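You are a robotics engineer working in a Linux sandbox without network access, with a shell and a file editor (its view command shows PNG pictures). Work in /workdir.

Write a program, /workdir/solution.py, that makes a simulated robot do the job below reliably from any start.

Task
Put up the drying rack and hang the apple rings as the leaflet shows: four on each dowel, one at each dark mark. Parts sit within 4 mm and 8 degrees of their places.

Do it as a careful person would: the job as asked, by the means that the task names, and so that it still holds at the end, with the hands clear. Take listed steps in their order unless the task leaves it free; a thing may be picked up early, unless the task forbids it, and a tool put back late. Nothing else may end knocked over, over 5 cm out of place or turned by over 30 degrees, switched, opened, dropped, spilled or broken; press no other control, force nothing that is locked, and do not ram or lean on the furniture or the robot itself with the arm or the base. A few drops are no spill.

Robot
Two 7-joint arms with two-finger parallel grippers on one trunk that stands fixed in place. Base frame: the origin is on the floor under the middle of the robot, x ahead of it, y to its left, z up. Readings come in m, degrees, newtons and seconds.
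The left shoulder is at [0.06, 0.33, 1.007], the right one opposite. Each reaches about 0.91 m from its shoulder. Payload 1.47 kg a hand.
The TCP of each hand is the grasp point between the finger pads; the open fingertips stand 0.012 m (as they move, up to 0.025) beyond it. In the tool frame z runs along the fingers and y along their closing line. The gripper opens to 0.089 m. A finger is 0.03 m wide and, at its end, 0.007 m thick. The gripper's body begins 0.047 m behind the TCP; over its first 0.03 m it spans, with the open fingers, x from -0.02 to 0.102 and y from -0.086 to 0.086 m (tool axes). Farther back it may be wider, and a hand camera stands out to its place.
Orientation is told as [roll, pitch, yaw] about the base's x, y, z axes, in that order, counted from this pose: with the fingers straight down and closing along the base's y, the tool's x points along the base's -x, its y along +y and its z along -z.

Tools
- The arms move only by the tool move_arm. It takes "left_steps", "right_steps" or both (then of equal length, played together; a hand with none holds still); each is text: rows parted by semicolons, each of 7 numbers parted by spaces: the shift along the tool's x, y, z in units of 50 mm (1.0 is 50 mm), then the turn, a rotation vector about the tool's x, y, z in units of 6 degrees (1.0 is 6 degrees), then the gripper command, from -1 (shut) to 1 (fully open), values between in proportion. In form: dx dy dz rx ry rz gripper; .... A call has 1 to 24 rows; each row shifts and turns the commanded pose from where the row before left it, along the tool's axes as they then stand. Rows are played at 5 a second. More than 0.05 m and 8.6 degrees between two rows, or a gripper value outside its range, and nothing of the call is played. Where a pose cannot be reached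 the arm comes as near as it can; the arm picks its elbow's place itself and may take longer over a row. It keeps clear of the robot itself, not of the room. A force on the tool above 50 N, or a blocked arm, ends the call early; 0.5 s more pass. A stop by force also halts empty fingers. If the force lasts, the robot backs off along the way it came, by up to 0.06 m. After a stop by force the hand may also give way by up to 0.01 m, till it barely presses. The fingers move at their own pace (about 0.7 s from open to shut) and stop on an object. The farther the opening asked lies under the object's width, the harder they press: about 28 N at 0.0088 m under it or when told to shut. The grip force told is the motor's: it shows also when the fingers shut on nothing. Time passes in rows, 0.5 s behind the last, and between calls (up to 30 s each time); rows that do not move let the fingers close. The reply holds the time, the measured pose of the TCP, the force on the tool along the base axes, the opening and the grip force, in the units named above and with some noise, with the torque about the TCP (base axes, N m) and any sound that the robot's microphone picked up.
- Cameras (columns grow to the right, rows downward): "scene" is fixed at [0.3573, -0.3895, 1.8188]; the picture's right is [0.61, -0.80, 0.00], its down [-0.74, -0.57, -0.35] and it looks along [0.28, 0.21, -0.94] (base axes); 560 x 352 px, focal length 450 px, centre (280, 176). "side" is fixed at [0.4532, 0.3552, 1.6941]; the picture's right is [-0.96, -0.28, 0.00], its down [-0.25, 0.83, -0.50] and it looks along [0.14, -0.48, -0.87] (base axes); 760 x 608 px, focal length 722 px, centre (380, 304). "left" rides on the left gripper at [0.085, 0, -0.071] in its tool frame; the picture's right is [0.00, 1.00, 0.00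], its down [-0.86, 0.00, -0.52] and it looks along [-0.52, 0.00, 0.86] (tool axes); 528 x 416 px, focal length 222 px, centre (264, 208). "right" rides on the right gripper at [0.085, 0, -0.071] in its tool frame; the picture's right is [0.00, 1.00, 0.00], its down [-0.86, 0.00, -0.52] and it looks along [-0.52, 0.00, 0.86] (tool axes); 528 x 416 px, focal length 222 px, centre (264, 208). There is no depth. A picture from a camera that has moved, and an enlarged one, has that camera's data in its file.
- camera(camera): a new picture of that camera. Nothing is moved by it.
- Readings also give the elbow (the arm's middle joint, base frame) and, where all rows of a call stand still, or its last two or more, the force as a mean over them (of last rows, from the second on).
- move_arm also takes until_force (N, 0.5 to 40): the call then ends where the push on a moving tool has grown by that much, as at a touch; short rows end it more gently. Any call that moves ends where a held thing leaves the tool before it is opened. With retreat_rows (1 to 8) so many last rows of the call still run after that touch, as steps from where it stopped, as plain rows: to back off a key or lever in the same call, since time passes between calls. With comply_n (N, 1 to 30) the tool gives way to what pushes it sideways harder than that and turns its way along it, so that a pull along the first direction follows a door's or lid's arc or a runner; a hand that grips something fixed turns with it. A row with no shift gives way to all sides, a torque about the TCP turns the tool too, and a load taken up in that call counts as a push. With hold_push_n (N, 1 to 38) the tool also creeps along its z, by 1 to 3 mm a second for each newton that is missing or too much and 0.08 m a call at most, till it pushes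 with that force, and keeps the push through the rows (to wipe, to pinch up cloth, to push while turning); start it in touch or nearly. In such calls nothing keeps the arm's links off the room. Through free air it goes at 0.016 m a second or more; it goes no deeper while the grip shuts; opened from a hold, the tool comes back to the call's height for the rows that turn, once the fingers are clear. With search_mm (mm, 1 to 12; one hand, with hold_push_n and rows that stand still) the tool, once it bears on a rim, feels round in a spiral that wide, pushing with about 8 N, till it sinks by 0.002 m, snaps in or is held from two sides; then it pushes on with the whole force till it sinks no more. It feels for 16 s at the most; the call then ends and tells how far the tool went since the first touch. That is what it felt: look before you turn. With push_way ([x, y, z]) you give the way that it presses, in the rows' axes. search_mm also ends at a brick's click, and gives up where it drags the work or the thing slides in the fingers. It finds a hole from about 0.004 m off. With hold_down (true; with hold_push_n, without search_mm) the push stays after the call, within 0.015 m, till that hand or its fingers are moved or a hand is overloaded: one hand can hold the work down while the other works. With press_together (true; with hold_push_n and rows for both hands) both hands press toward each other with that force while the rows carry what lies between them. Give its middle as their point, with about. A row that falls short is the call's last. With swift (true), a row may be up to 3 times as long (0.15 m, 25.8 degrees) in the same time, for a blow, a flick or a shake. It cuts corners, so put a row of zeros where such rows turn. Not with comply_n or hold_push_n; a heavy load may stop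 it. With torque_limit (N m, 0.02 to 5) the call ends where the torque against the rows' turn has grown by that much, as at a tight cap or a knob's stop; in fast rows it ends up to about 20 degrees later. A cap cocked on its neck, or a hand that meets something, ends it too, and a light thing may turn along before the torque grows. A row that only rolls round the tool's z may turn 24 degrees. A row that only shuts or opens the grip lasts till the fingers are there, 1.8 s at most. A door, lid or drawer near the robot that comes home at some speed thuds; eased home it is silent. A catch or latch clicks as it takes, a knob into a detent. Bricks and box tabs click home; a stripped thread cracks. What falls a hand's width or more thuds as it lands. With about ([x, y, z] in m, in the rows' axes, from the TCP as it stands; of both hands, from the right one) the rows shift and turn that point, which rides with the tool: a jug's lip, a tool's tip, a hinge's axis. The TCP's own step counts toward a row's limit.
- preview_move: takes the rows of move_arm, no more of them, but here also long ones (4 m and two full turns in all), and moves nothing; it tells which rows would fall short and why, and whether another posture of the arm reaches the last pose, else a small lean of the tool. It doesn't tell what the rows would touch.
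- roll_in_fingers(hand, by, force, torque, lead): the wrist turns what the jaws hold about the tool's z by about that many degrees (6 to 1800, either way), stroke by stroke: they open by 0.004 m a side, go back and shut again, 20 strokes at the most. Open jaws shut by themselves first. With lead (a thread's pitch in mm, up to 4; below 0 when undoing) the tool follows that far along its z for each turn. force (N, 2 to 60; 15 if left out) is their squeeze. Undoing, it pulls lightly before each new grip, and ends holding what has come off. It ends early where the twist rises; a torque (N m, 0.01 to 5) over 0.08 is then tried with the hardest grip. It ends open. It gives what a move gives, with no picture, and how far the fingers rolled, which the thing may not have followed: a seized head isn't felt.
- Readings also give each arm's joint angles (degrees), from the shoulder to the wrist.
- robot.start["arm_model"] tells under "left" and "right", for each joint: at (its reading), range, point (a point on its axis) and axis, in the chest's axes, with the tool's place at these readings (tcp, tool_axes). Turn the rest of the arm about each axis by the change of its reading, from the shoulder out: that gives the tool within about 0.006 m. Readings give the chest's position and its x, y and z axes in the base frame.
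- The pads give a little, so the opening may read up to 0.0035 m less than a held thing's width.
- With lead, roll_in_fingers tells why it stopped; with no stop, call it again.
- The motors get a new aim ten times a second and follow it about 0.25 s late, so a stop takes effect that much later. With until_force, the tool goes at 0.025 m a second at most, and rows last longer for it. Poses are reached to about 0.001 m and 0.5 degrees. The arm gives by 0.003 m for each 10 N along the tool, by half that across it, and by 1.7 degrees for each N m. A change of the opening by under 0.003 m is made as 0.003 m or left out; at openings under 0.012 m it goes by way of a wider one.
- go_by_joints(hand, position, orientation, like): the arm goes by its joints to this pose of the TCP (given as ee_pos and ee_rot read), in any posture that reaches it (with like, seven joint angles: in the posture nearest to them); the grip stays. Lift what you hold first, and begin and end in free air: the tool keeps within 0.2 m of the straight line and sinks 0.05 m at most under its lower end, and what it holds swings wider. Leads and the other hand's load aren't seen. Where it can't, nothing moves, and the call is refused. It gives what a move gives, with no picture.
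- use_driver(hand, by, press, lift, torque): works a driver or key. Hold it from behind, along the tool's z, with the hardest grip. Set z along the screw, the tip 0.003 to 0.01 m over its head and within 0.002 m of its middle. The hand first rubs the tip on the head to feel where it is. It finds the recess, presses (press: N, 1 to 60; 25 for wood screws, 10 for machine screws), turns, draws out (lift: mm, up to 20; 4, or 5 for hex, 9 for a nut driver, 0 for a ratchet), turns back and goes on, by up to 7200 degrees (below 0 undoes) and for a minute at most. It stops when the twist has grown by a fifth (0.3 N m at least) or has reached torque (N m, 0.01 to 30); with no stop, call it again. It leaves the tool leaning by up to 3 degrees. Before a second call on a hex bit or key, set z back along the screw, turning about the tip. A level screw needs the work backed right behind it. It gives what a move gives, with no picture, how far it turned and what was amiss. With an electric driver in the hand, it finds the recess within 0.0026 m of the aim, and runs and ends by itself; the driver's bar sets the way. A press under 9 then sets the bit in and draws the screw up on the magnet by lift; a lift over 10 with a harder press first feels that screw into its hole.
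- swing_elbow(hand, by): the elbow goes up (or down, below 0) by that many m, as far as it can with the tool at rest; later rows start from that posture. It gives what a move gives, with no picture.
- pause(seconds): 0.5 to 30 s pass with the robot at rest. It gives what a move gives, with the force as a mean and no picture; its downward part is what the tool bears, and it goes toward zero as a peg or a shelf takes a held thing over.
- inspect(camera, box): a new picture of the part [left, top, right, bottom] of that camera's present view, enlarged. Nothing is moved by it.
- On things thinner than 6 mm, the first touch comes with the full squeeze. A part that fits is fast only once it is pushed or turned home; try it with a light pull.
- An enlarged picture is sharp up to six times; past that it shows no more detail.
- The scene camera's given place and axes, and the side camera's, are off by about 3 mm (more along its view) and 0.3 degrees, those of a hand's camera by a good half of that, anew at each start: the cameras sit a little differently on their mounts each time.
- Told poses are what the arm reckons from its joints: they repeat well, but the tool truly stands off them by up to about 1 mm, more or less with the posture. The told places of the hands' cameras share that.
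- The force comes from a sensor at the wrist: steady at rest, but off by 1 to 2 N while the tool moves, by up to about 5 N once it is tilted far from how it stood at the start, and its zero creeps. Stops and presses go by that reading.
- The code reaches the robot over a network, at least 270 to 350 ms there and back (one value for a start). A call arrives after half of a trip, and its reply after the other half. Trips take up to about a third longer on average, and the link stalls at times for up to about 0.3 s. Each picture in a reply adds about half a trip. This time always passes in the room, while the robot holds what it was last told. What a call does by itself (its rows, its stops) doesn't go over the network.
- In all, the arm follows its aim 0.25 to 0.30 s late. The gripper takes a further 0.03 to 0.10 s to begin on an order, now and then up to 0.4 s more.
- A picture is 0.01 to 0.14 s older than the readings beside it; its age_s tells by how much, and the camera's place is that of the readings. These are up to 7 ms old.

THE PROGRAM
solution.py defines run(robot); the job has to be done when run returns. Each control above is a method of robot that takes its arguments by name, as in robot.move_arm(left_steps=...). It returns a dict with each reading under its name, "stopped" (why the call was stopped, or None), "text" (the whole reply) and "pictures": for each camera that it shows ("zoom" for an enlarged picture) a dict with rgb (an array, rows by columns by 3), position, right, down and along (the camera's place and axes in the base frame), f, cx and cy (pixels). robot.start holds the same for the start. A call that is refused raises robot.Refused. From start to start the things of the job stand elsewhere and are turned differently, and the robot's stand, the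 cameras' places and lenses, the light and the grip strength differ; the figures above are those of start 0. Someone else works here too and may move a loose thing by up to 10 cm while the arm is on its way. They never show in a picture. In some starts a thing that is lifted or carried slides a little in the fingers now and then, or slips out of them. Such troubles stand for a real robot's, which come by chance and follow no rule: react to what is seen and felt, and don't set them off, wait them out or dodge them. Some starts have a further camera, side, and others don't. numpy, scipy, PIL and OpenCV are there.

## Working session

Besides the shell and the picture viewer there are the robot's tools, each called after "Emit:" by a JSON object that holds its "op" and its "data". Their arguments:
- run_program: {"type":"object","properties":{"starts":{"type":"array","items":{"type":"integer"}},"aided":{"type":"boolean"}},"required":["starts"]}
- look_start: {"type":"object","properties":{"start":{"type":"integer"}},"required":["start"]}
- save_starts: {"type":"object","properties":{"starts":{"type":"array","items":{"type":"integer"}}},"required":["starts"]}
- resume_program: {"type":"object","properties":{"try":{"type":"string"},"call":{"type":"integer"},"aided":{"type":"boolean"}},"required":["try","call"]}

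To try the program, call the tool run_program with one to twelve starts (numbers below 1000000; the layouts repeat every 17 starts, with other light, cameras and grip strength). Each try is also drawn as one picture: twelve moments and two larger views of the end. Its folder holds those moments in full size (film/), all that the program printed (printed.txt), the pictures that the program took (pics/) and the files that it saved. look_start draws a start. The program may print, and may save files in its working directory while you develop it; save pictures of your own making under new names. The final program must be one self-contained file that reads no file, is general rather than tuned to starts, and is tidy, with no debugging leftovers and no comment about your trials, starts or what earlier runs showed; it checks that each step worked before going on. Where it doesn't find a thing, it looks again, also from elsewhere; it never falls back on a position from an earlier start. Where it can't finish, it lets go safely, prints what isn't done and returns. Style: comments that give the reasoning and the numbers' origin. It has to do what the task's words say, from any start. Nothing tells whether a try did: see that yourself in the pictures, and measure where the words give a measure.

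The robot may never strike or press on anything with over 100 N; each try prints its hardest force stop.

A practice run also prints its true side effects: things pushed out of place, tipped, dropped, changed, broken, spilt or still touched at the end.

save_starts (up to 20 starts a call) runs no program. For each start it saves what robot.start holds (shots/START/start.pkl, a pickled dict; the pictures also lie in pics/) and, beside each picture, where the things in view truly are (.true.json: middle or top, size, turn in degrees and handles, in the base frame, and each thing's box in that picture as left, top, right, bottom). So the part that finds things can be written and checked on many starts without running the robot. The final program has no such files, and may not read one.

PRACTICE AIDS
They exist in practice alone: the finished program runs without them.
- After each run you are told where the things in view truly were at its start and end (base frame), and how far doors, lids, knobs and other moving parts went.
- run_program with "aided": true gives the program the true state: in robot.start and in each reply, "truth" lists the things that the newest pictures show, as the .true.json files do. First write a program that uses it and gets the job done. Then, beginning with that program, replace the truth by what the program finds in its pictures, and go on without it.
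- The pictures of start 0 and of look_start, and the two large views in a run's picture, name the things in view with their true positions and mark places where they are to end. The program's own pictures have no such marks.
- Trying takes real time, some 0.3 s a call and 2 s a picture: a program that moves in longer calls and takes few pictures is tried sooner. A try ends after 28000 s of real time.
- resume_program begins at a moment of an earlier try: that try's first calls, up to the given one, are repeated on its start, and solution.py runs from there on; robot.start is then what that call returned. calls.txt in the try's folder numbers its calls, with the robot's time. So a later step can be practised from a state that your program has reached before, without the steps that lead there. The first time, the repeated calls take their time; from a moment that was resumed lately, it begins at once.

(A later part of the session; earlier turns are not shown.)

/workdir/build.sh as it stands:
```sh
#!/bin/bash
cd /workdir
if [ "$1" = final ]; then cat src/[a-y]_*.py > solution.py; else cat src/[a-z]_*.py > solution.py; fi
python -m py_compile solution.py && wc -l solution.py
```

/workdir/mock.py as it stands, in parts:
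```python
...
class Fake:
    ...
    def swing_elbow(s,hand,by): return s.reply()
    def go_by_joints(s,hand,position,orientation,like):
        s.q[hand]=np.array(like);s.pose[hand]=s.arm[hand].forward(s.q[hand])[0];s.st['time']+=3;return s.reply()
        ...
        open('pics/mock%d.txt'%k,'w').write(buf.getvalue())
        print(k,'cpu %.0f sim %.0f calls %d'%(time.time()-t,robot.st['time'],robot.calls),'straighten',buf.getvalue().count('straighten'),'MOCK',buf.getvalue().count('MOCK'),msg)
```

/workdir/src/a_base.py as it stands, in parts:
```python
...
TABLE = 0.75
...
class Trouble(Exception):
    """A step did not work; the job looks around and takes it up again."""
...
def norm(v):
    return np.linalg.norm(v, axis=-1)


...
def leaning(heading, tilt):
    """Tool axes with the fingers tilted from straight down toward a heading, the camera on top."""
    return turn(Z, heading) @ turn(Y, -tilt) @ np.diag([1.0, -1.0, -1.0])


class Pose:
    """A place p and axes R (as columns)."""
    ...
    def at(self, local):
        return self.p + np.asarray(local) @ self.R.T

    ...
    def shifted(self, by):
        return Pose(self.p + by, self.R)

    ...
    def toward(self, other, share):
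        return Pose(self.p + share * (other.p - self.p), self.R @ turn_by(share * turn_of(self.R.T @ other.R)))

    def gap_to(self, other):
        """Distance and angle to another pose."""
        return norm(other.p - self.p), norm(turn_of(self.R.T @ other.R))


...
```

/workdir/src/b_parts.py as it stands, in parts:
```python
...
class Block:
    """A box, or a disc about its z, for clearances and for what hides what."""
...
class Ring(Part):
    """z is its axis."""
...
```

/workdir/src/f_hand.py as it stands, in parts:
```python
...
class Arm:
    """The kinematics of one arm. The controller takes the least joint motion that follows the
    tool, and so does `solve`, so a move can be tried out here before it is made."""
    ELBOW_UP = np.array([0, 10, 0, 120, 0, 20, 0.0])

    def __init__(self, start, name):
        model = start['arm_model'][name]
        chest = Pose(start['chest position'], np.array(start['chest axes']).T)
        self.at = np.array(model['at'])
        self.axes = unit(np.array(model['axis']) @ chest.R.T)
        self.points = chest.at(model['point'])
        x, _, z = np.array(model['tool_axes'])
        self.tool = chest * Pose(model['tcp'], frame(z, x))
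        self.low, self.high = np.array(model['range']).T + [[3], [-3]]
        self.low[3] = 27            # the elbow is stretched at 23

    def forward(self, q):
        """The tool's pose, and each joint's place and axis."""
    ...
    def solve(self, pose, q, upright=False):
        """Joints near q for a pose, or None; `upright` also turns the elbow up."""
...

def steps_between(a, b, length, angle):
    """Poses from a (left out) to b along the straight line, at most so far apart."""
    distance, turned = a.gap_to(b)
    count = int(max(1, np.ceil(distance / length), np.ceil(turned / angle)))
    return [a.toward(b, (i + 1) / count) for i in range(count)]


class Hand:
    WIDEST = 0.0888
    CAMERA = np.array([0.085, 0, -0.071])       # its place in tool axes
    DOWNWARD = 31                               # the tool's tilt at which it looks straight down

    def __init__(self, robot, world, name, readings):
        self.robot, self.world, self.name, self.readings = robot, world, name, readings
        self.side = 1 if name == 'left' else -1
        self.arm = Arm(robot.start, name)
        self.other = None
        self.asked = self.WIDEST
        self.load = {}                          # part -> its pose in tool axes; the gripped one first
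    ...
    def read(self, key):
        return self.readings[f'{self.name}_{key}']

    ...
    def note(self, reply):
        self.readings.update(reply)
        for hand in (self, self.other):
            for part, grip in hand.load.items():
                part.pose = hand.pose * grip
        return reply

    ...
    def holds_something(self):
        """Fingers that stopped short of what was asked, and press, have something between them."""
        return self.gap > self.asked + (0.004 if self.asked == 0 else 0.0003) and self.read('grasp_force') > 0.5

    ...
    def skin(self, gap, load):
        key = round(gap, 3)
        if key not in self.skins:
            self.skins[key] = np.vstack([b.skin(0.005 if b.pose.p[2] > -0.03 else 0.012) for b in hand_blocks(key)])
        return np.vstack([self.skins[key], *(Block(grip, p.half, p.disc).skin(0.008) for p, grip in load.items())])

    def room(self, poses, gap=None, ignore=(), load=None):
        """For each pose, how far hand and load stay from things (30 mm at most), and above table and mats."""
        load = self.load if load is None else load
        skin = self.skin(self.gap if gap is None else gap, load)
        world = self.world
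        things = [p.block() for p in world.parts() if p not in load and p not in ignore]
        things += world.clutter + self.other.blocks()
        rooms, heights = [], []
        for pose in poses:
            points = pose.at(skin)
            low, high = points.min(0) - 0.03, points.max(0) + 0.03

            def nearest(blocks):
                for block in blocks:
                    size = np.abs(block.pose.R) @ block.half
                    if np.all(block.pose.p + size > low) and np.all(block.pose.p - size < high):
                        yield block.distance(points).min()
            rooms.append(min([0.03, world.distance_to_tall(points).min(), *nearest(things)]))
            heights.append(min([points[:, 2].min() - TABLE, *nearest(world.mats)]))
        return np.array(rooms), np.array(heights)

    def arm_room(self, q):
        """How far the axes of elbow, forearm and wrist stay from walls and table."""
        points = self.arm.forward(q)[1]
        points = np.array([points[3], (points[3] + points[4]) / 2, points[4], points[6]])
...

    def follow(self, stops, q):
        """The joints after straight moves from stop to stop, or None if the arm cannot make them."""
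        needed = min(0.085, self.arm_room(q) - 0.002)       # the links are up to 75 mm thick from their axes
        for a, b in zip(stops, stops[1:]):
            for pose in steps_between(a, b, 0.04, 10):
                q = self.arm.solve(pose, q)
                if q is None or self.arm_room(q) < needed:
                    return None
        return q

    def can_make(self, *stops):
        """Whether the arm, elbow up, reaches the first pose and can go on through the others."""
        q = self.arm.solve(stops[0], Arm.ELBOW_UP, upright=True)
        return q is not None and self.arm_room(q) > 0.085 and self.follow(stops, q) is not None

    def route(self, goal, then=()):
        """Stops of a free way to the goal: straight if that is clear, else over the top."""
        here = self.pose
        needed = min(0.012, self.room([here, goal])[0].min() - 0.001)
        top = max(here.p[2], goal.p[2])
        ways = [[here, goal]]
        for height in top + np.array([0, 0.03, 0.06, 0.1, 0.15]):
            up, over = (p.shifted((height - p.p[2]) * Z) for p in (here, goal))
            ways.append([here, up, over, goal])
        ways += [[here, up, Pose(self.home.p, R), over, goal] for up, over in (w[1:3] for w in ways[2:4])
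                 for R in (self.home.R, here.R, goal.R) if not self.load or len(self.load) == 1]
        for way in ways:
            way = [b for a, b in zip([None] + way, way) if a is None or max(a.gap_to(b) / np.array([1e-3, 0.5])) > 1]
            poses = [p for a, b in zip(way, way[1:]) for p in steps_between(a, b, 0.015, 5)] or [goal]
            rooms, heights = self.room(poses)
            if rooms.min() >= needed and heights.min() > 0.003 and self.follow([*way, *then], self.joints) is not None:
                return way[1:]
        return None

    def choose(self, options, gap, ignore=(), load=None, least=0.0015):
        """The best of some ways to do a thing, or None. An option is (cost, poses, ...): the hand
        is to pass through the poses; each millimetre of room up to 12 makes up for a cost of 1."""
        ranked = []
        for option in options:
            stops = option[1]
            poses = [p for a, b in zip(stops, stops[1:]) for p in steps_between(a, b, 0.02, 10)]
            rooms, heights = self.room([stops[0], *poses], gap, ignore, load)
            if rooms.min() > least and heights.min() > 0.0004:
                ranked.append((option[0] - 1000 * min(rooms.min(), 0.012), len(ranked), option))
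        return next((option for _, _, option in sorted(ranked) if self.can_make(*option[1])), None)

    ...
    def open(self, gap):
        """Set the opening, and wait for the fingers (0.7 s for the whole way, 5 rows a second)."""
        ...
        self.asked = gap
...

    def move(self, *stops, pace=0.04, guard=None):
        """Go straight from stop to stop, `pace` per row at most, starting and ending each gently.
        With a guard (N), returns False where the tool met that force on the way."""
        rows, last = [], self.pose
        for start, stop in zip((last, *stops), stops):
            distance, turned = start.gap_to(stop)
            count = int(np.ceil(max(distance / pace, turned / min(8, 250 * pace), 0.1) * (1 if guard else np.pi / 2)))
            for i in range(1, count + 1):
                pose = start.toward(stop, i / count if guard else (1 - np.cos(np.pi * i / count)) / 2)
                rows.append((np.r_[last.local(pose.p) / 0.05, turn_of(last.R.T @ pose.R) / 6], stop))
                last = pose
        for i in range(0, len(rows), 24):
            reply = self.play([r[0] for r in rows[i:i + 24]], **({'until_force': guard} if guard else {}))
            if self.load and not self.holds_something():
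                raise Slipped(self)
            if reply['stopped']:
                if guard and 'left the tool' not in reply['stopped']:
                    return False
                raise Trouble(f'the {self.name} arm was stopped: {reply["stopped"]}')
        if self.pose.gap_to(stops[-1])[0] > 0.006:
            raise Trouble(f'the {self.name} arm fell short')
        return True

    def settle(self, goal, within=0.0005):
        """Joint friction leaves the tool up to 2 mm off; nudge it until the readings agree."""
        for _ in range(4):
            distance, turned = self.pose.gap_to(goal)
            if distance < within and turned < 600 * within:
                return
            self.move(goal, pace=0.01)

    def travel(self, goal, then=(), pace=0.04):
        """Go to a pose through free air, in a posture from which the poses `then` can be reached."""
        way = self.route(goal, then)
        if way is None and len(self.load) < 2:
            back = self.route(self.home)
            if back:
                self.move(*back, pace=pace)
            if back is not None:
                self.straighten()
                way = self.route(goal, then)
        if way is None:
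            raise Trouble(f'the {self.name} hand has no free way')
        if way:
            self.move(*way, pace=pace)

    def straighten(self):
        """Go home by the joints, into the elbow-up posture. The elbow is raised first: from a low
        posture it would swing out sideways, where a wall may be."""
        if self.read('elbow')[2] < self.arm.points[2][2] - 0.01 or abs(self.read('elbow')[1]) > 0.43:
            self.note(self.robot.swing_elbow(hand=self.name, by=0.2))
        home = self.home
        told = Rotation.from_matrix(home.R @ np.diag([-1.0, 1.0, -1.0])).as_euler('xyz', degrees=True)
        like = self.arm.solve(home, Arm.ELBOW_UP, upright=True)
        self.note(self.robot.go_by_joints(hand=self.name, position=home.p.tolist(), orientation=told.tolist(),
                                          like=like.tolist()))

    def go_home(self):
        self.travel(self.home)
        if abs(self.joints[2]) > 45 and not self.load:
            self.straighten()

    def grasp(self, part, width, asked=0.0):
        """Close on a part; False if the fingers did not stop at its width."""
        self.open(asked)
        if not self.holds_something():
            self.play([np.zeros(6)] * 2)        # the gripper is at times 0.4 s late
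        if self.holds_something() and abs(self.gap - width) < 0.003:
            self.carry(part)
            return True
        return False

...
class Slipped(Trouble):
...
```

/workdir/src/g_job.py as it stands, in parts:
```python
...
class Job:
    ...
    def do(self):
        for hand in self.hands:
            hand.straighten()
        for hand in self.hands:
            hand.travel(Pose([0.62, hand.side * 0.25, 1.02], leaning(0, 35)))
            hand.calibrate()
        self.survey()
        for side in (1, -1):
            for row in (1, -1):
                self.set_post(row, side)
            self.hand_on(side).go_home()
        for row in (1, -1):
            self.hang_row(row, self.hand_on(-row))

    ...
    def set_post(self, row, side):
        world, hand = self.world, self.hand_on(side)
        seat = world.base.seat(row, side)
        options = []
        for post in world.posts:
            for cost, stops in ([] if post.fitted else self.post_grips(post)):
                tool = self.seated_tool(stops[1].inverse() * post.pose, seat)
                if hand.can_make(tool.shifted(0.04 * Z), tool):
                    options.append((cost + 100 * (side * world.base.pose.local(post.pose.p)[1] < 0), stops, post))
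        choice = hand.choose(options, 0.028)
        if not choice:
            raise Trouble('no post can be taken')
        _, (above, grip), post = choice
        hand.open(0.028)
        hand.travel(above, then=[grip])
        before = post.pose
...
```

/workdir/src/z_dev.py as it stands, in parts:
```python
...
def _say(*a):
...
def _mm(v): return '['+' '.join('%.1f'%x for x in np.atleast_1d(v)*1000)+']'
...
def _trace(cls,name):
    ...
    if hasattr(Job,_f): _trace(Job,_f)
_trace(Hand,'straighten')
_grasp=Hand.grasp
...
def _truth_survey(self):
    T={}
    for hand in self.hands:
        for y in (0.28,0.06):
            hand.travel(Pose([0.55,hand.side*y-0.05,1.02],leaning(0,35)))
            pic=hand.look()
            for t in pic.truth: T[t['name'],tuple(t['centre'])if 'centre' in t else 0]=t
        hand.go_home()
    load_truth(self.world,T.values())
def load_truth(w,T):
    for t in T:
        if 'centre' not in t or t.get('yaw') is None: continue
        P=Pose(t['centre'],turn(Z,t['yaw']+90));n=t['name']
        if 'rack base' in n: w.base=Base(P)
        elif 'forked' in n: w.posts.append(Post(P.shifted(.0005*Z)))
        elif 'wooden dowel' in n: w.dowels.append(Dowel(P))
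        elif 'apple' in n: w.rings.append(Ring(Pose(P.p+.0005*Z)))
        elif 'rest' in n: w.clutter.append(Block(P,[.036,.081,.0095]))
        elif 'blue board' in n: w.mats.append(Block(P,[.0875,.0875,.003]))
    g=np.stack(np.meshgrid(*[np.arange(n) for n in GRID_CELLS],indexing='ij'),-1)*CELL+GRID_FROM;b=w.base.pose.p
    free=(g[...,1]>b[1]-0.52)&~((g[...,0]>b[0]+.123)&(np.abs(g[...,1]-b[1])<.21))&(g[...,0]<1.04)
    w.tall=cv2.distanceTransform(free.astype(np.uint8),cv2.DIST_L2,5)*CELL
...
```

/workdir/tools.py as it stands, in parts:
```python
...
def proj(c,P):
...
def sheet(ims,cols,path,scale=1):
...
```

```bash
cd /workdir && python - <<'E'
import pickle,numpy as np
s=pickle.load(open('shots/11/start.pkl','rb'));a=np.array(s['right_joint angles']);print(a)
got=np.array([99.3, -39.0, -78.0, 104.6, -37.2, 75.6, -131.0]);want=np.array([0,-18,0,142,0,22,0.])
print((got-a)/(want-a))
for k in range(17):
    s=pickle.load(open('shots/%d/start.pkl'%k,'rb'));print(k,s['left_joint angles'],s['left_elbow'],s['right_joint angles'],s['right_elbow'],s['left_ee_pos'],s['right_ee_pos'])
E
```

```text
[ 113.5  -42.7  -89.4   99.   -43.1   83.8 -149.9]
[0.12511013 0.14979757 0.12751678 0.13023256 0.13689095 0.13268608
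 0.12608406]
0 [25.6, 2.8, 10.0, 107.0, -0.6, 70.1, -144.2] [0.115, 0.2931, 1.297] [-64.7, -39.3, 48.3, 124.3, 28.3, 84.9, 153.5] [0.0281, -0.1702, 1.256] [0.4611, 0.0456, 1.0075] [0.423, -0.326, 1.047]
1 [38.7, -18.4, -15.0, 120.3, -4.8, 77.5, -154.4] [0.0341, 0.3679, 1.301] [79.0, -33.2, -44.6, 117.8, -22.7, 87.4, -139.4] [0.072, -0.464, 1.273] [0.4224, 0.1904, 1.0555] [0.4113, -0.2125, 1.0819]
2 [39.0, -16.7, -14.9, 123.7, -4.3, 72.5, -153.9] [0.0409, 0.3629, 1.302] [78.6, -35.1, -46.0, 123.7, -24.7, 83.0, -138.5] [0.0701, -0.473, 1.2679] [0.426, 0.1805, 1.0259] [0.409, -0.2162, 1.0491]
3 [28.8, -3.8, 2.3, 107.4, 0.3, 76.3, -148.8] [0.0879, 0.3119, 1.303] [-54.4, -36.8, 2.2, 138.9, 1.3, 78.0, 127.0] [-0.0161, -0.2199, 1.273] [0.454, 0.092, 1.0509] [0.2426, -0.5596, 1.0306]
4 [44.1, -17.6, -7.3, 117.8, -2.3, 79.6, -142.5] [0.037, 0.3621, 1.3019] [81.1, -30.4, -46.9, 118.4, -21.9, 83.9, -139.0] [0.0798, -0.452, 1.278] [0.3775, 0.1048, 1.0699] [0.4194, -0.1964, 1.0665]
5 [40.2, -12.4, -13.2, 114.1, -2.9, 77.9, -152.1] [0.0581, 0.3479, 1.3041] [64.3, -29.3, -25.3, 119.5, -12.1, 87.5, -137.6] [0.036, -0.4311, 1.2861] [0.4374, 0.1509, 1.0618] [0.358, -0.1592, 1.0994]
6 [26.7, 1.7, 7.6, 111.1, -0.2, 67.3, -145.6] [0.1111, 0.297, 1.298] [73.0, -47.4, -38.8, 122.6, -27.7, 96.7, -139.1] [0.036, -0.519, 1.236] [0.4593, 0.0585, 0.9905] [0.3687, -0.2795, 1.0969]
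7 [60.3, -18.7, -20.6, 113.5, -6.5, 84.1, -138.6] [0.0531, 0.3799, 1.3001] [69.0, -26.4, -54.5, 121.6, -21.7, 75.4, -156.7] [0.0631, -0.441, 1.283] [0.3771, 0.1059, 1.0954] [0.4659, -0.299, 1.0207]
8 [-41.5, -15.1, 3.0, 112.7, 0.8, 82.3, 141.3] [0.0429, 0.311, 1.3039] [81.3, -31.6, -48.3, 122.9, -23.5, 80.2, -138.2] [0.0799, -0.4581, 1.2749] [0.3761, 0.5762, 1.0878] [0.418, -0.1979, 1.0401]
9 [39.7, -14.8, -14.0, 116.9, -3.6, 77.5, -153.1] [0.0489, 0.3559, 1.3029] [82.7, -29.3, -49.2, 121.2, -22.1, 79.8, -138.5] [0.0851, -0.4472, 1.2789] [0.4318, 0.1668, 1.0579] [0.4228, -0.1871, 1.0422]
10 [27.3, -6.3, 2.0, 112.9, 0.2, 73.3, -150.8] [0.0769, 0.319, 1.304] [-86.4, -29.2, 76.5, 116.1, 29.5, 73.6, 159.2] [0.1031, -0.195, 1.269] [0.4494, 0.1112, 1.033] [0.5122, -0.3101, 0.9905]
11 [-20.1, 8.0, -19.8, 100.2, 2.7, 72.4, 139.4] [0.138, 0.3768, 1.2898] [113.5, -42.7, -89.4, 99.0, -43.1, 83.8, -149.9] [0.187, -0.4911, 1.2231] [0.4639, 0.6513, 1.0132] [0.5796, -0.3251, 0.9951]
12 [-76.2, -20.2, 38.1, 118.5, 12.6, 78.0, 137.5] [0.077, 0.262, 1.2959] [88.3, -45.2, -59.1, 123.2, -37.7, 85.4, -137.8] [0.0989, -0.5199, 1.233] [0.4025, 0.5375, 1.0517] [0.4437, -0.2713, 1.0193]
13 [27.6, -5.3, 2.3, 112.7, 0.2, 72.5, -150.2] [0.082, 0.3161, 1.304] [79.1, -32.9, -44.3, 116.2, -22.3, 88.7, -139.6] [0.0719, -0.4619, 1.274] [0.4508, 0.1042, 1.0278] [0.411, -0.2123, 1.0908]
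14 [-43.1, -15.0, -0.6, 112.1, -0.1, 82.9, 136.2] [0.041, 0.3128, 1.3039] [62.8, -26.9, -35.2, 122.5, -15.4, 80.2, -146.8] [0.044, -0.4281, 1.288] [0.3491, 0.6071, 1.0912] [0.4119, -0.2111, 1.0571]
15 [27.3, -6.5, 1.9, 110.7, 0.2, 75.8, -150.9] [0.076, 0.3198, 1.3039] [59.7, -42.8, -39.1, 127.4, -25.4, 88.4, -150.4] [0.0029, -0.4932, 1.25] [0.449, 0.1115, 1.0484] [0.3852, -0.3141, 1.0636]
16 [24.8, 3.5, 11.3, 106.9, -0.7, 69.7, -143.7] [0.118, 0.2918, 1.2959] [63.9, -27.1, -50.6, 118.2, -20.9, 80.5, -159.8] [0.051, -0.4411, 1.2831] [0.4605, 0.0411, 1.0038] [0.4599, -0.3198, 1.0506]
```

```bash
cd /workdir && python - <<'E'
import re
s=open('src/f_hand.py').read()
s=s.replace("""    ELBOW_UP = np.array([0, 10, 0, 120, 0, 20, 0.0])
""","""    ELBOW_UP = np.array([[0, 10, 0, 120, 0, bend, 0.0] for bend in (25, -35)])     # wrist bent either way
    THICK = 0.085                   # the links are up to 75 mm thick from their axes
""")
s=s.replace("+ [[3], [-3]]","+ [[8], [-8]]")
a=s.index("    def follow(self");b=s.index("    def choose(self")
s=s[:a]+'''    def follow(self, stops, q):
        """The joints after straight moves from stop to stop, or None if the arm cannot make them."""
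        needed = min(Arm.THICK, self.arm_room(q) - 0.002)
        for pose in path_through(stops, 0.04, 10):
            q = self.arm.solve(pose, q)
            if q is None or self.arm_room(q) < needed:
                return None
        return q

    def postures(self, *stops):
        """Elbow-up joints for the first pose from which the arm can go on through the others,
        those that stay farthest from the joints' ends first."""
        found = []
        for seed in Arm.ELBOW_UP:
            q = self.arm.solve(stops[0], seed, upright=True)
            if q is not None and self.arm_room(q) > Arm.THICK:
                end = self.follow(stops, q)
                if end is not None:
                    found.append((np.abs([q, end])[:, ::2].max(), len(found), q))
        return [q for _, _, q in sorted(found)]

    def is_free(self, poses, needed):
        rooms, heights = self.room(poses)
        return rooms.min() >= needed and heights.min() > 0.003

    def raised(self, pose, by):
        """The pose lifted until hand and load pass over the finished rack, and that much more."""
        lowest = pose.at(self.skin(self.gap, self.load))[:, 2].min()
        return pose.shifted((max(0, self.CRUISE - lowest) + by) * Z)

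    def straight_way(self, goal, then):
        """Stops of a free way to the goal: direct if that is clear, else over the top."""
        here = self.pose
        needed = min(0.012, self.room([here, goal])[0].min() - 0.001)
        ways = [[here, goal]]
        for height in max(here.p[2], goal.p[2]) + np.array([0, 0.03, 0.06, 0.1, 0.15]):
            ways.append([here, *(p.shifted((height - p.p[2]) * Z) for p in (here, goal)), goal])
        for way in ways:
            if self.is_free(path_through(way, 0.015, 5), needed) and self.follow([*way, *then], self.joints) is not None:
                return way[1:]
        return None

    def joint_way(self, goal, then):
        """A free way up, across by the joints and down: the poses at the top, and the joints to go to."""
        here = self.pose
        needed = min(0.012, self.room([here, goal])[0].min() - 0.001)
        for more in (0, 0.03, 0.06, 0.1, 0.15):
            up, over = self.raised(here, more), self.raised(goal, more)
            start = self.follow([here, up], self.joints)
            if start is None or not self.is_free(path_through([here, up], 0.015, 5) + path_through([over, goal], 0.015, 5), needed):
                continue
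            for end in self.postures(over, goal, *then):
                joints = np.linspace(start, end, 3 + int(np.abs(end - start).max() / 3))
                poses = [self.arm.forward(q)[0] for q in joints]
                rooms, heights = self.room(poses)
                if (rooms.min() >= min(0.02, rooms[0] - 0.002, rooms[-1] - 0.002)
                        and heights.min() + TABLE > self.CRUISE - 0.012
                        and min(self.arm_room(q) for q in joints) > min(Arm.THICK, self.arm_room(start) - 0.002)):
                    return up, over, end
        return None

'''+s[b:]
s=s.replace("""            stops = option[1]
            poses = [p for a, b in zip(stops, stops[1:]) for p in steps_between(a, b, 0.02, 10)]
            rooms, heights = self.room([stops[0], *poses], gap, ignore, load)""","""            rooms, heights = self.room([option[1][0], *path_through(option[1], 0.02, 10)], gap, ignore, load)""")
s=s.replace("if self.can_make(*option[1])","if self.postures(*option[1])")
a=s.index("def steps_between");b=s.index("class Hand:")
s=s[:a]+'''def path_through(stops, length, angle):
    """Poses along the straight lines from stop to stop (the first left out), at most so far apart."""
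    poses = []
    for a, b in zip(stops, stops[1:]):
        distance, turned = a.gap_to(b)
        count = int(max(1, np.ceil(distance / length), np.ceil(turned / angle)))
        poses += [a.toward(b, (i + 1) / count) for i in range(count)]
    return poses


'''+s[b:]
s=s.replace("""    DOWNWARD = 31 ""","""    CRUISE = 0.875                              # the hung rings reach up to 0.858
    DOWNWARD = 31 """)
a=s.index("    def travel(self");b=s.index("    def grasp(self")
s=s[:a]+'''    def travel(self, goal, then=(), pace=0.04):
        """Go to a pose through free air, in a posture from which the poses `then` can be reached.

        Long ways are made by the joints, which puts the elbow up again: on straight lines the
        posture creeps toward the joints' ends. A dowel with rings on it is kept level instead.
        """
        distance, turned = self.pose.gap_to(goal)
        loaded = len(self.load) > 1
        if loaded or (distance < 0.13 and turned < 25):
            way = self.straight_way(goal, then)
            if way:
                return self.move(*way, pace=pace)
        if not loaded:
            if self.swing(goal, then) or (self.swing(self.home, ()) and self.swing(goal, then)):
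                return True
            way = self.straight_way(goal, then)
            if way:
                return self.move(*way, pace=pace)
        raise Trouble(f'the {self.name} hand has no free way')

    def swing(self, goal, then):
        way = self.joint_way(goal, then)
        if not way:
            return False
        up, over, joints = way
        if self.pose.gap_to(up)[0] > 0.003:
            self.move(up, pace=0.03)
        told = Rotation.from_matrix(over.R @ np.diag([-1.0, 1.0, -1.0])).as_euler('xyz', degrees=True)
        try:
            reply = self.robot.go_by_joints(hand=self.name, position=over.p.tolist(), orientation=told.tolist(),
                                            like=joints.tolist())
        except self.robot.Refused:
            return False
        self.check(self.note(reply))
        if over.gap_to(goal)[0] > 0.001:
            self.move(goal, pace=0.03)
        return True

    def raise_elbow(self):
        """From a low posture the elbow would swing out sideways, where a wall may be."""
        if abs(self.read('elbow')[1]) > 0.43:
            self.note(self.robot.swing_elbow(hand=self.name, by=0.2))

    def go_home(self):
        self.travel(self.home)

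'''+s[b:]
s=s.replace('''            if self.load and not self.holds_something():
                raise Slipped(self)
            if reply['stopped']:
                if guard and 'left the tool' not in reply['stopped']:
                    return False
                raise Trouble(f'the {self.name} arm was stopped: {reply["stopped"]}')
''','''            if guard and 'as much as was asked' in (reply['stopped'] or ''):
                return False
            self.check(reply)
''')
s=s.replace('''    def settle(self''','''    def check(self, reply):
        if self.load and not self.holds_something():
            raise Slipped(self)
        if reply['stopped']:
            raise Trouble(f'the {self.name} arm was stopped: {reply["stopped"]}')

    def settle(self''')
s=s.replace('''            distance, turned = start.gap_to(stop)
            count''','''            distance, turned = start.gap_to(stop)
            if stop is not stops[-1] and distance < 0.001 and turned < 0.5:
                continue
            count''')
open('src/f_hand.py','w').write(s)
s=open('src/g_job.py').read()
s=s.replace("hand.can_make(","hand.postures(").replace("            hand.straighten()\n","            hand.raise_elbow()\n")
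open('src/g_job.py','w').write(s)
s=open('src/z_dev.py').read()
s=s.replace("_trace(Hand,'straighten')","""_sw=Hand.swing
def _s(self,goal,then):
    r=_sw(self,goal,then)
    if not r: _say('  swing failed',self.name,_mm(goal.p))
    return r
Hand.swing=_s""")
s=s.replace("""    g=np.stack(""","""    w.mats=[Block(Pose([r.pose.p[0],r.pose.p[1],.753]),[.04,.04,.003]) for r in w.rings if r.pose.p[2]>.76]
    g=np.stack(""")
s=s.replace("""        elif 'apple' in n: w.rings.append(Ring(Pose(P.p+.0005*Z)))""","""        elif 'apple' in n: w.rings.append(Ring(Pose(P.p+.0005*Z)));w.rings[-1].tilt=t['tilt']""")
open('src/z_dev.py','w').write(s)
s=open('mock.py').read()
s=s.replace("'straighten',buf.getvalue().count('straighten')","'swingfail',buf.getvalue().count('swing failed')")
open('mock.py','w').write(s)
E
cat > mockall.sh <<'E'
#!/bin/bash
cd /workdir; (python mock.py 0 1 2 3 4 5 6 7 8 > pics/m_a.txt 2>&1 & python mock.py 9 10 11 12 13 14 15 16 > pics/m_b.txt 2>&1; wait); cat pics/m_a.txt pics/m_b.txt | cut -c1-200 | grep -v "^  " | grep .
E
chmod +x mockall.sh; ./mockall.sh; grep -E "grasp|swing" pics/mock16.txt
```

```text
0 cpu 11 sim 507 calls 250 swingfail 1 MOCK 0 ok
1 cpu 12 sim 520 calls 253 swingfail 3 MOCK 0 ok
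2 cpu 11 sim 508 calls 251 swingfail 0 MOCK 0 ok
3 cpu 12 sim 443 calls 218 swingfail 4 MOCK 0 Traceback (most recent call last):
Trouble: the right hand has no free way
4 cpu 11 sim 509 calls 251 swingfail 0 MOCK 0 ok
5 cpu 11 sim 508 calls 251 swingfail 0 MOCK 0 ok
6 cpu 11 sim 510 calls 252 swingfail 0 MOCK 0 ok
7 cpu 10 sim 510 calls 251 swingfail 0 MOCK 0 ok
8 cpu 9 sim 503 calls 248 swingfail 0 MOCK 0 ok
9 cpu 12 sim 507 calls 249 swingfail 4 MOCK 0 ok
10 cpu 11 sim 505 calls 249 swingfail 0 MOCK 0 ok
11 cpu 13 sim 517 calls 251 swingfail 2 MOCK 0 ok
12 cpu 10 sim 430 calls 214 swingfail 0 MOCK 0 Traceback (most recent call last):
Trouble: no ring can be taken
13 cpu 10 sim 507 calls 251 swingfail 0 MOCK 0 ok
14 cpu 10 sim 506 calls 250 swingfail 0 MOCK 0 ok
15 cpu 12 sim 514 calls 250 swingfail 5 MOCK 0 ok
16 cpu 9 sim 437 calls 216 swingfail 0 MOCK 0 Traceback (most recent call last):
Trouble: no ring can be taken
   19   grasp True 0.018 5 J [40.4 16.2 -17.6 129.8 -84.3 -2.0 89.9]
   47   grasp True 0.018 5 J [23.1 13.4 -11.1 129.6 -114.7 -5.3 112.3]
   79   grasp True 0.018 5 J [-11.9 8.2 0.5 137.8 83.4 14.3 -104.5]
  107   grasp True 0.018 5 J [-22.5 6.8 10.9 139.2 -106.4 3.1 108.5]
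  138   grasp True 0.008 5 J [-5.1 24.0 4.6 121.3 37.9 30.8 -125.0]
  160   grasp True 0.057 5 J [12.8 41.7 0.0 135.5 -2.3 -54.2 0.1]
  193   grasp True 0.057 5 J [26.4 45.6 1.3 123.7 14.9 -46.8 -4.4]
  225   grasp True 0.057 5 J [24.7 53.7 0.2 103.4 14.8 -34.6 -7.0]
  257   grasp True 0.057 5 J [3.5 53.1 0.8 105.4 -15.2 -35.9 5.8]
  301   grasp True 0.008 5 J [-14.4 52.4 4.7 107.7 -37.9 -52.8 -73.3]
  331   grasp True 0.008 5 J [31.2 32.8 6.4 111.4 23.6 17.7 -77.2]
  352   grasp True 0.057 5 J [-20.0 44.2 -0.5 127.3 -39.3 -50.5 6.7]
  385   grasp True 0.057 5 J [-25.8 45.4 -2.3 123.9 -32.4 -48.5 8.5]
  417   grasp True 0.057 5 J [-10.2 53.8 -7.1 102.2 -45.1 -40.8 25.4]
```

```bash
cd /workdir && for k in 3 12 16; do awk "/^== $k /{f=1;next} /^==/{f=0} f" ov.txt | grep -E "apple|base" | cut -c1-90; tail -4 pics/mock$k.txt; done; grep -B2 -A1 "swing failed" pics/mock{0,1,9,15}.txt | cut -c1-150 | head -60
```

```text
    apple ring [0.65, 0.117, 0.76] [0.058, 0.058, 0.009] 84.0 0 [0.756, 0.765] {}
    apple ring [0.654, 0.207, 0.76] [0.058, 0.058, 0.009] -79.0 0 [0.756, 0.765] {}
    apple ring [0.655, -0.334, 0.76] [0.058, 0.058, 0.009] -53.0 0 [0.756, 0.765] {}
    apple ring [0.705, -0.432, 0.76] [0.058, 0.058, 0.009] -164.0 0 [0.756, 0.765] {}
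    apple ring [0.755, -0.302, 0.76] [0.058, 0.058, 0.009] -89.0 0 [0.756, 0.765] {}
    apple ring [0.758, 0.136, 0.76] [0.058, 0.058, 0.009] -79.0 0 [0.756, 0.765] {}
    apple ring [0.781, 0.267, 0.76] [0.058, 0.058, 0.009] 29.0 11 [0.749, 0.77] {}
    apple ring [0.916, -0.425, 0.754] [0.058, 0.058, 0.009] -8.0 0 [0.75, 0.759] {}
    drying rack base [0.727, -0.106, 0.76] [0.26, 0.144, 0.02] -84.0 0 [0.75, 0.77] {}
  443 > thread right Ring Dowel 0.063
  443    choose cost 0.0 room 21.9 height 89.5 plan
  443   swing failed right [612.0 -207.7 928.1]
  443   swing failed right [580.0 -300.0 1000.0]
    apple ring [0.612, -0.516, 0.759] [0.058, 0.058, 0.009] 155.0 9 [0.749, 0.77] {}
    apple ring [0.64, 0.127, 0.76] [0.058, 0.058, 0.009] 69.0 0 [0.756, 0.765] {}
    apple ring [0.646, 0.215, 0.76] [0.058, 0.058, 0.009] 101.0 0 [0.756, 0.765] {}
    apple ring [0.649, -0.426, 0.76] [0.058, 0.058, 0.009] -143.0 0 [0.756, 0.765] {}
    apple ring [0.733, 0.073, 0.76] [0.058, 0.058, 0.009] -109.0 0 [0.756, 0.765] {}
    apple ring [0.735, -0.547, 0.758] [0.058, 0.058, 0.009] 88.0 7 [0.75, 0.766] {}
    apple ring [0.809, 0.177, 0.76] [0.058, 0.058, 0.009] 43.0 0 [0.756, 0.765] {}
    apple ring [0.905, -0.399, 0.754] [0.058, 0.058, 0.009] 115.0 0 [0.75, 0.759] {}
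    drying rack base [0.725, -0.156, 0.76] [0.26, 0.144, 0.02] -100.0 0 [0.75, 0.77] {}
  412    choose cost 0.0 room 14.1 height 89.5 plan
  420    choose cost 0.0 room 14.1 height 89.5 plan
  430 > take_ring right
  430    choose NONE take_ring
    apple ring [0.628, 0.191, 0.76] [0.058, 0.058, 0.009] 11.0 0 [0.756, 0.765] {}
    apple ring [0.651, -0.384, 0.76] [0.058, 0.058, 0.009] -85.0 0 [0.756, 0.765] {}
    apple ring [0.651, 0.09, 0.76] [0.058, 0.058, 0.009] -100.0 0 [0.756, 0.765] {}
    apple ring [0.656, -0.5, 0.76] [0.058, 0.058, 0.009] -156.0 0 [0.756, 0.765] {}
    apple ring [0.738, 0.074, 0.76] [0.058, 0.058, 0.009] -100.0 0 [0.756, 0.765] {}
    apple ring [0.755, -0.366, 0.76] [0.058, 0.058, 0.009] 41.0 0 [0.756, 0.765] {}
    apple ring [0.768, 0.222, 0.758] [0.058, 0.058, 0.009] -42.0 7 [0.749, 0.768] {}
    apple ring [0.878, -0.369, 0.754] [0.058, 0.058, 0.009] 92.0 0 [0.75, 0.759] {}
    drying rack base [0.718, -0.15, 0.76] [0.26, 0.144, 0.02] -90.0 0 [0.75, 0.77] {}
  419    choose cost 0.0 room 14.1 height 89.5 plan
  426    choose cost 0.0 room 14.1 height 89.5 plan
  437 > take_ring right
  437    choose NONE take_ring
pics/mock0.txt-  351 > thread right Ring Dowel -0.063
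pics/mock0.txt-  351    choose cost 4.0 room 10.0 height 92.9 plan
pics/mock0.txt:  351   swing failed right [597.5 -238.0 931.0]
pics/mock0.txt-  361    choose cost 4.0 room 10.0 height 92.9 plan
--
pics/mock1.txt-  244 > take_ring left
pics/mock1.txt-  244    choose cost 0.0 room 30.0 height 3.0 take_ring
pics/mock1.txt:  245   swing failed left [917.2 259.1 835.6]
pics/mock1.txt-  257    choose cost 0.0 room 30.0 height 3.0 take_ring
--
pics/mock1.txt-  263 > thread left Ring Dowel 0.063
pics/mock1.txt-  263    choose cost 0.0 room 21.9 height 89.5 plan
pics/mock1.txt:  263   swing failed left [598.0 34.1 928.1]
pics/mock1.txt-  274    choose cost 0.0 room 21.9 height 89.5 plan
--
pics/mock1.txt-  360 > thread right Ring Dowel -0.063
pics/mock1.txt-  360    choose cost 4.0 room 10.0 height 92.9 plan
pics/mock1.txt:  360   swing failed right [598.0 -144.2 931.0]
pics/mock1.txt-  369    choose cost 4.0 room 10.0 height 92.9 plan
--
pics/mock9.txt-  436 > take_ring right
pics/mock9.txt-  436    choose cost 0.0 room 30.0 height 3.0 take_ring
pics/mock9.txt:  437   swing failed right [885.2 -356.1 835.6]
pics/mock9.txt:  441   swing failed right [885.2 -356.1 835.6]
pics/mock9.txt-  445    choose cost 0.0 room 30.0 height 3.0 take_ring
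--
pics/mock9.txt-  450 > thread right Ring Dowel 0.063
pics/mock9.txt-  450    choose cost 0.0 room 21.9 height 89.5 plan
pics/mock9.txt:  450   swing failed right [595.2 -131.4 928.1]
pics/mock9.txt:  450   swing failed right [580.0 -300.0 1000.0]
pics/mock9.txt-  457    choose cost 0.0 room 21.9 height 89.5 plan
--
pics/mock15.txt-  245 > take_ring left
pics/mock15.txt-  245    choose cost 0.0 room 30.0 height 3.0 take_ring
pics/mock15.txt:  246   swing failed left [844.2 193.1 835.6]
pics/mock15.txt-  256    choose cost 0.0 room 30.0 height 3.0 take_ring
--
pics/mock15.txt-  443 > take_ring right
pics/mock15.txt-  443    choose cost 0.0 room 30.0 height 3.0 take_ring
pics/mock15.txt:  444   swing failed right [861.2 -451.1 835.6]
pics/mock15.txt:  448   swing failed right [861.2 -451.1 835.6]
pics/mock15.txt-  452    choose cost 0.0 room 30.0 height 3.0 take_ring
--
pics/mock15.txt-  457 > thread right Ring Dowel 0.063
pics/mock15.txt-  457    choose cost 0.0 room 21.9 height 89.5 plan
pics/mock15.txt:  457   swing failed right [613.6 -249.7 928.1]
pics/mock15.txt:  457   swing failed right [580.0 -300.0 1000.0]
pics/mock15.txt-  464    choose cost 0.0 room 21.9 height 89.5 plan
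```

```bash
cd /workdir && python - <<'E'
from tools import *
import pickle
ims=[]
for k,c in ((12,(0.85,-0.38)),(16,(0.85,-0.38)),(3,(0.85,-0.38)),(9,(0.85,-0.33))):
    s=pickle.load(open('shots/%d/start.pkl'%k,'rb'))
    for n in ('scene','side','right'):
        if n not in s['pictures']: ims.append(np.zeros((300,400,3),np.uint8)); continue
        p=s['pictures'][n];p={a:(np.array(b) if isinstance(b,list) else b) for a,b in p.items()}
        u=proj(p,[c[0],c[1],0.76]);w=0.22*p['f']/np.linalg.norm(p['position']-[c[0],c[1],.76])
        M=np.array([[200/w,0,200-u[0]*200/w],[0,200/w,150-u[1]*200/w]])
        ims.append(cv2.warpAffine(p['rgb'],M,(400,300),flags=cv2.INTER_CUBIC))
sheet(ims,3,'pics/far.png')
E
```

```text
(no output)
```

View /workdir/pics/far.png

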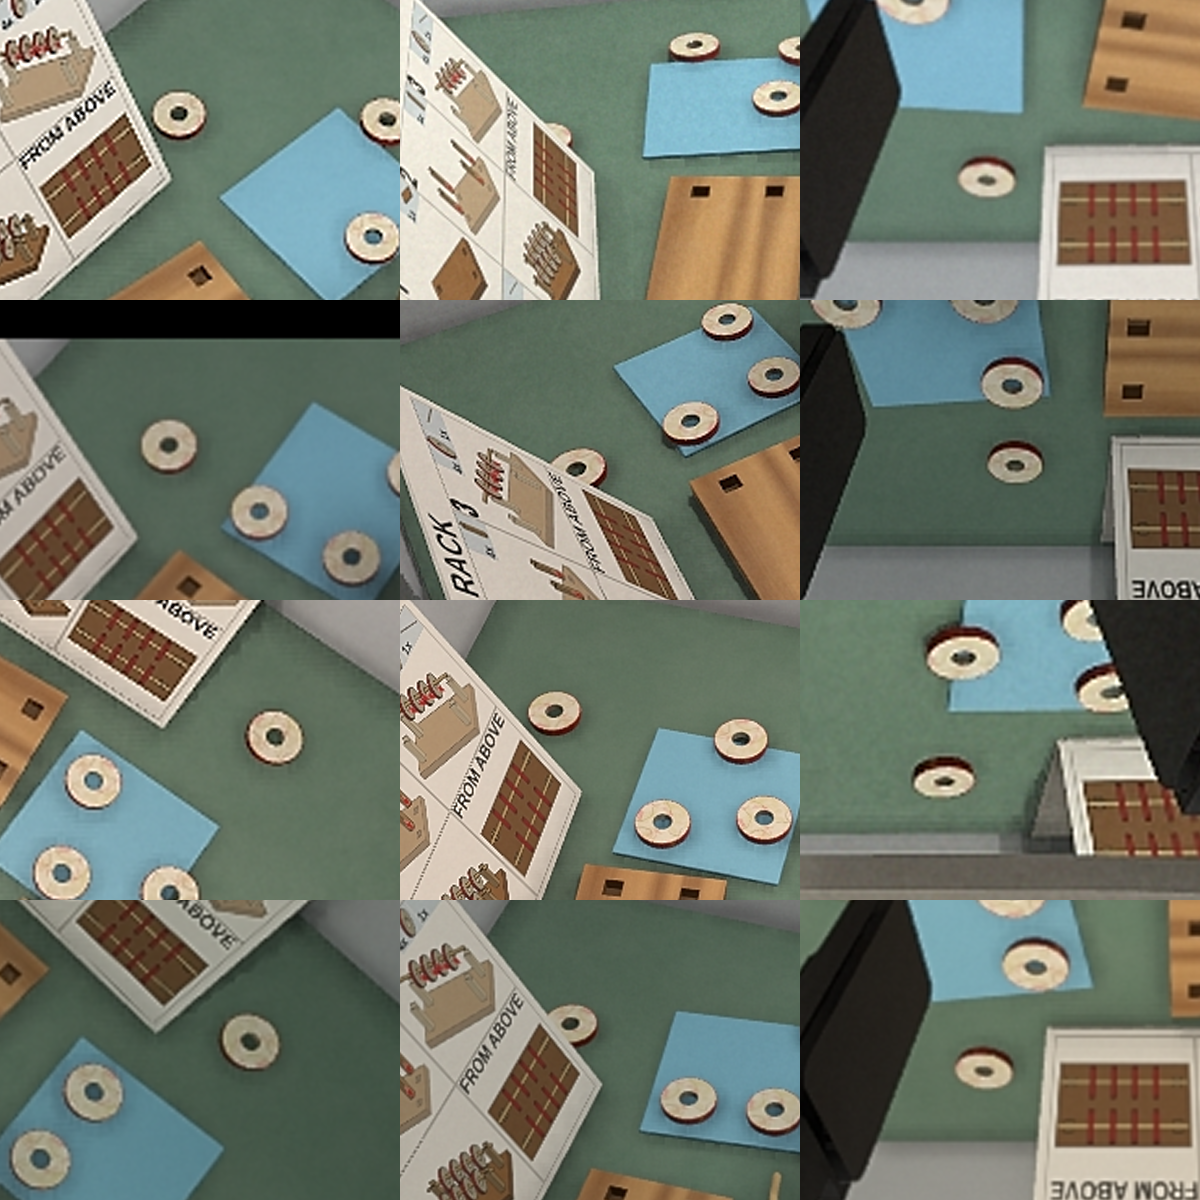

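```bash
cd /workdir && python - <<'E'
s=open('src/f_hand.py').read()
a=s.index("    def raised(self");b=s.index("    def straight_way")
s=s[:a]+'''    def way_up(self, pose, more):
        """Stops from a pose to where hand and load pass over the finished rack, and that much more.
        From the far end of the table, where the arm is stretched, the way leans toward the robot."""
        lowest = pose.at(self.skin(self.gap, self.load))[:, 2].min()
        rise = max(0, self.CRUISE - lowest) + more
        top = pose.shifted(rise * Z - np.clip(pose.p[0] - 0.8, 0, 0.1) * X)
        return [pose, pose.shifted(min(rise, 0.02) * Z), top] if pose.p[0] > 0.8 else [pose, top]

'''+s[b:]
a=s.index("    def joint_way(self");b=s.index("    def choose(self")
s=s[:a]+'''    def joint_way(self, goal, then):
        """A free way up, across by the joints and down: the stops up, the joints, the stops down."""
        here = self.pose
        needed = min(0.012, self.room([here, goal])[0].min() - 0.001)
        for more in (0, 0.03, 0.06, 0.1, 0.15):
            up, down = self.way_up(here, more), self.way_up(goal, more)[::-1]
            start = self.follow(up, self.joints)
            if start is None or not self.is_free(path_through(up, 0.015, 5) + path_through(down, 0.015, 5), needed):
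                continue
            for end in self.postures(*down, *then):
                joints = np.linspace(start, end, 3 + int(np.abs(end - start).max() / 3))
                rooms, heights = self.room([self.arm.forward(q)[0] for q in joints])
                if (rooms.min() >= min(0.02, rooms[0] - 0.002, rooms[-1] - 0.002)
                        and heights.min() + TABLE > self.CRUISE - 0.012
                        and min(self.arm_room(q) for q in joints) > min(Arm.THICK, self.arm_room(start) - 0.002)):
                    return up, end, down
        return None

'''+s[b:]
s=s.replace('''        up, over, joints = way
        if self.pose.gap_to(up)[0] > 0.003:
            self.move(up, pace=0.03)
''','''        up, joints, (over, *down) = way
        if self.pose.gap_to(up[-1])[0] > 0.003:
            self.move(*up[1:], pace=0.03)
''').replace('''            self.move(goal, pace=0.03)
        return True''','''            self.move(*down, pace=0.03)
        return True''')
s=s.replace("heights.append(min([points[:, 2].min() - TABLE, *nearest(world.mats)]))","heights.append(min([points[:, 2].min() - TABLE, *nearest(world.mats)]))")
open('src/f_hand.py','w').write(s)
s=open('src/z_dev.py').read()
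s=s.replace("np.abs(g[...,1]-b[1])<.21","np.abs(g[...,1]-b[1])<.165")
s=s.replace("Pose([0.55,hand.side*y-0.05,1.02],leaning(0,35))","Pose([0.59,hand.side*y-0.07,1.03],leaning(0,35))").replace("for y in (0.28,0.06)","for y in (0.32,0.1)")
open('src/z_dev.py','w').write(s)
E
./mockall.sh; ./build.sh
```

```text
0 cpu 9 sim 507 calls 250 swingfail 1 MOCK 0 ok
1 cpu 9 sim 513 calls 251 swingfail 1 MOCK 0 ok
2 cpu 9 sim 509 calls 251 swingfail 0 MOCK 0 ok
3 cpu 10 sim 502 calls 247 swingfail 0 MOCK 0 ok
4 cpu 9 sim 510 calls 251 swingfail 0 MOCK 0 ok
5 cpu 9 sim 508 calls 251 swingfail 0 MOCK 0 ok
6 cpu 9 sim 510 calls 252 swingfail 0 MOCK 0 ok
7 cpu 9 sim 510 calls 251 swingfail 0 MOCK 0 ok
8 cpu 9 sim 503 calls 248 swingfail 0 MOCK 0 ok
9 cpu 9 sim 510 calls 251 swingfail 0 MOCK 0 ok
10 cpu 9 sim 505 calls 249 swingfail 0 MOCK 0 ok
11 cpu 10 sim 513 calls 251 swingfail 0 MOCK 0 ok
12 cpu 10 sim 504 calls 250 swingfail 0 MOCK 0 ok
13 cpu 9 sim 507 calls 251 swingfail 0 MOCK 0 ok
14 cpu 9 sim 506 calls 250 swingfail 0 MOCK 0 ok
15 cpu 10 sim 514 calls 252 swingfail 0 MOCK 0 ok
16 cpu 9 sim 506 calls 250 swingfail 0 MOCK 0 ok
1323 solution.py
```

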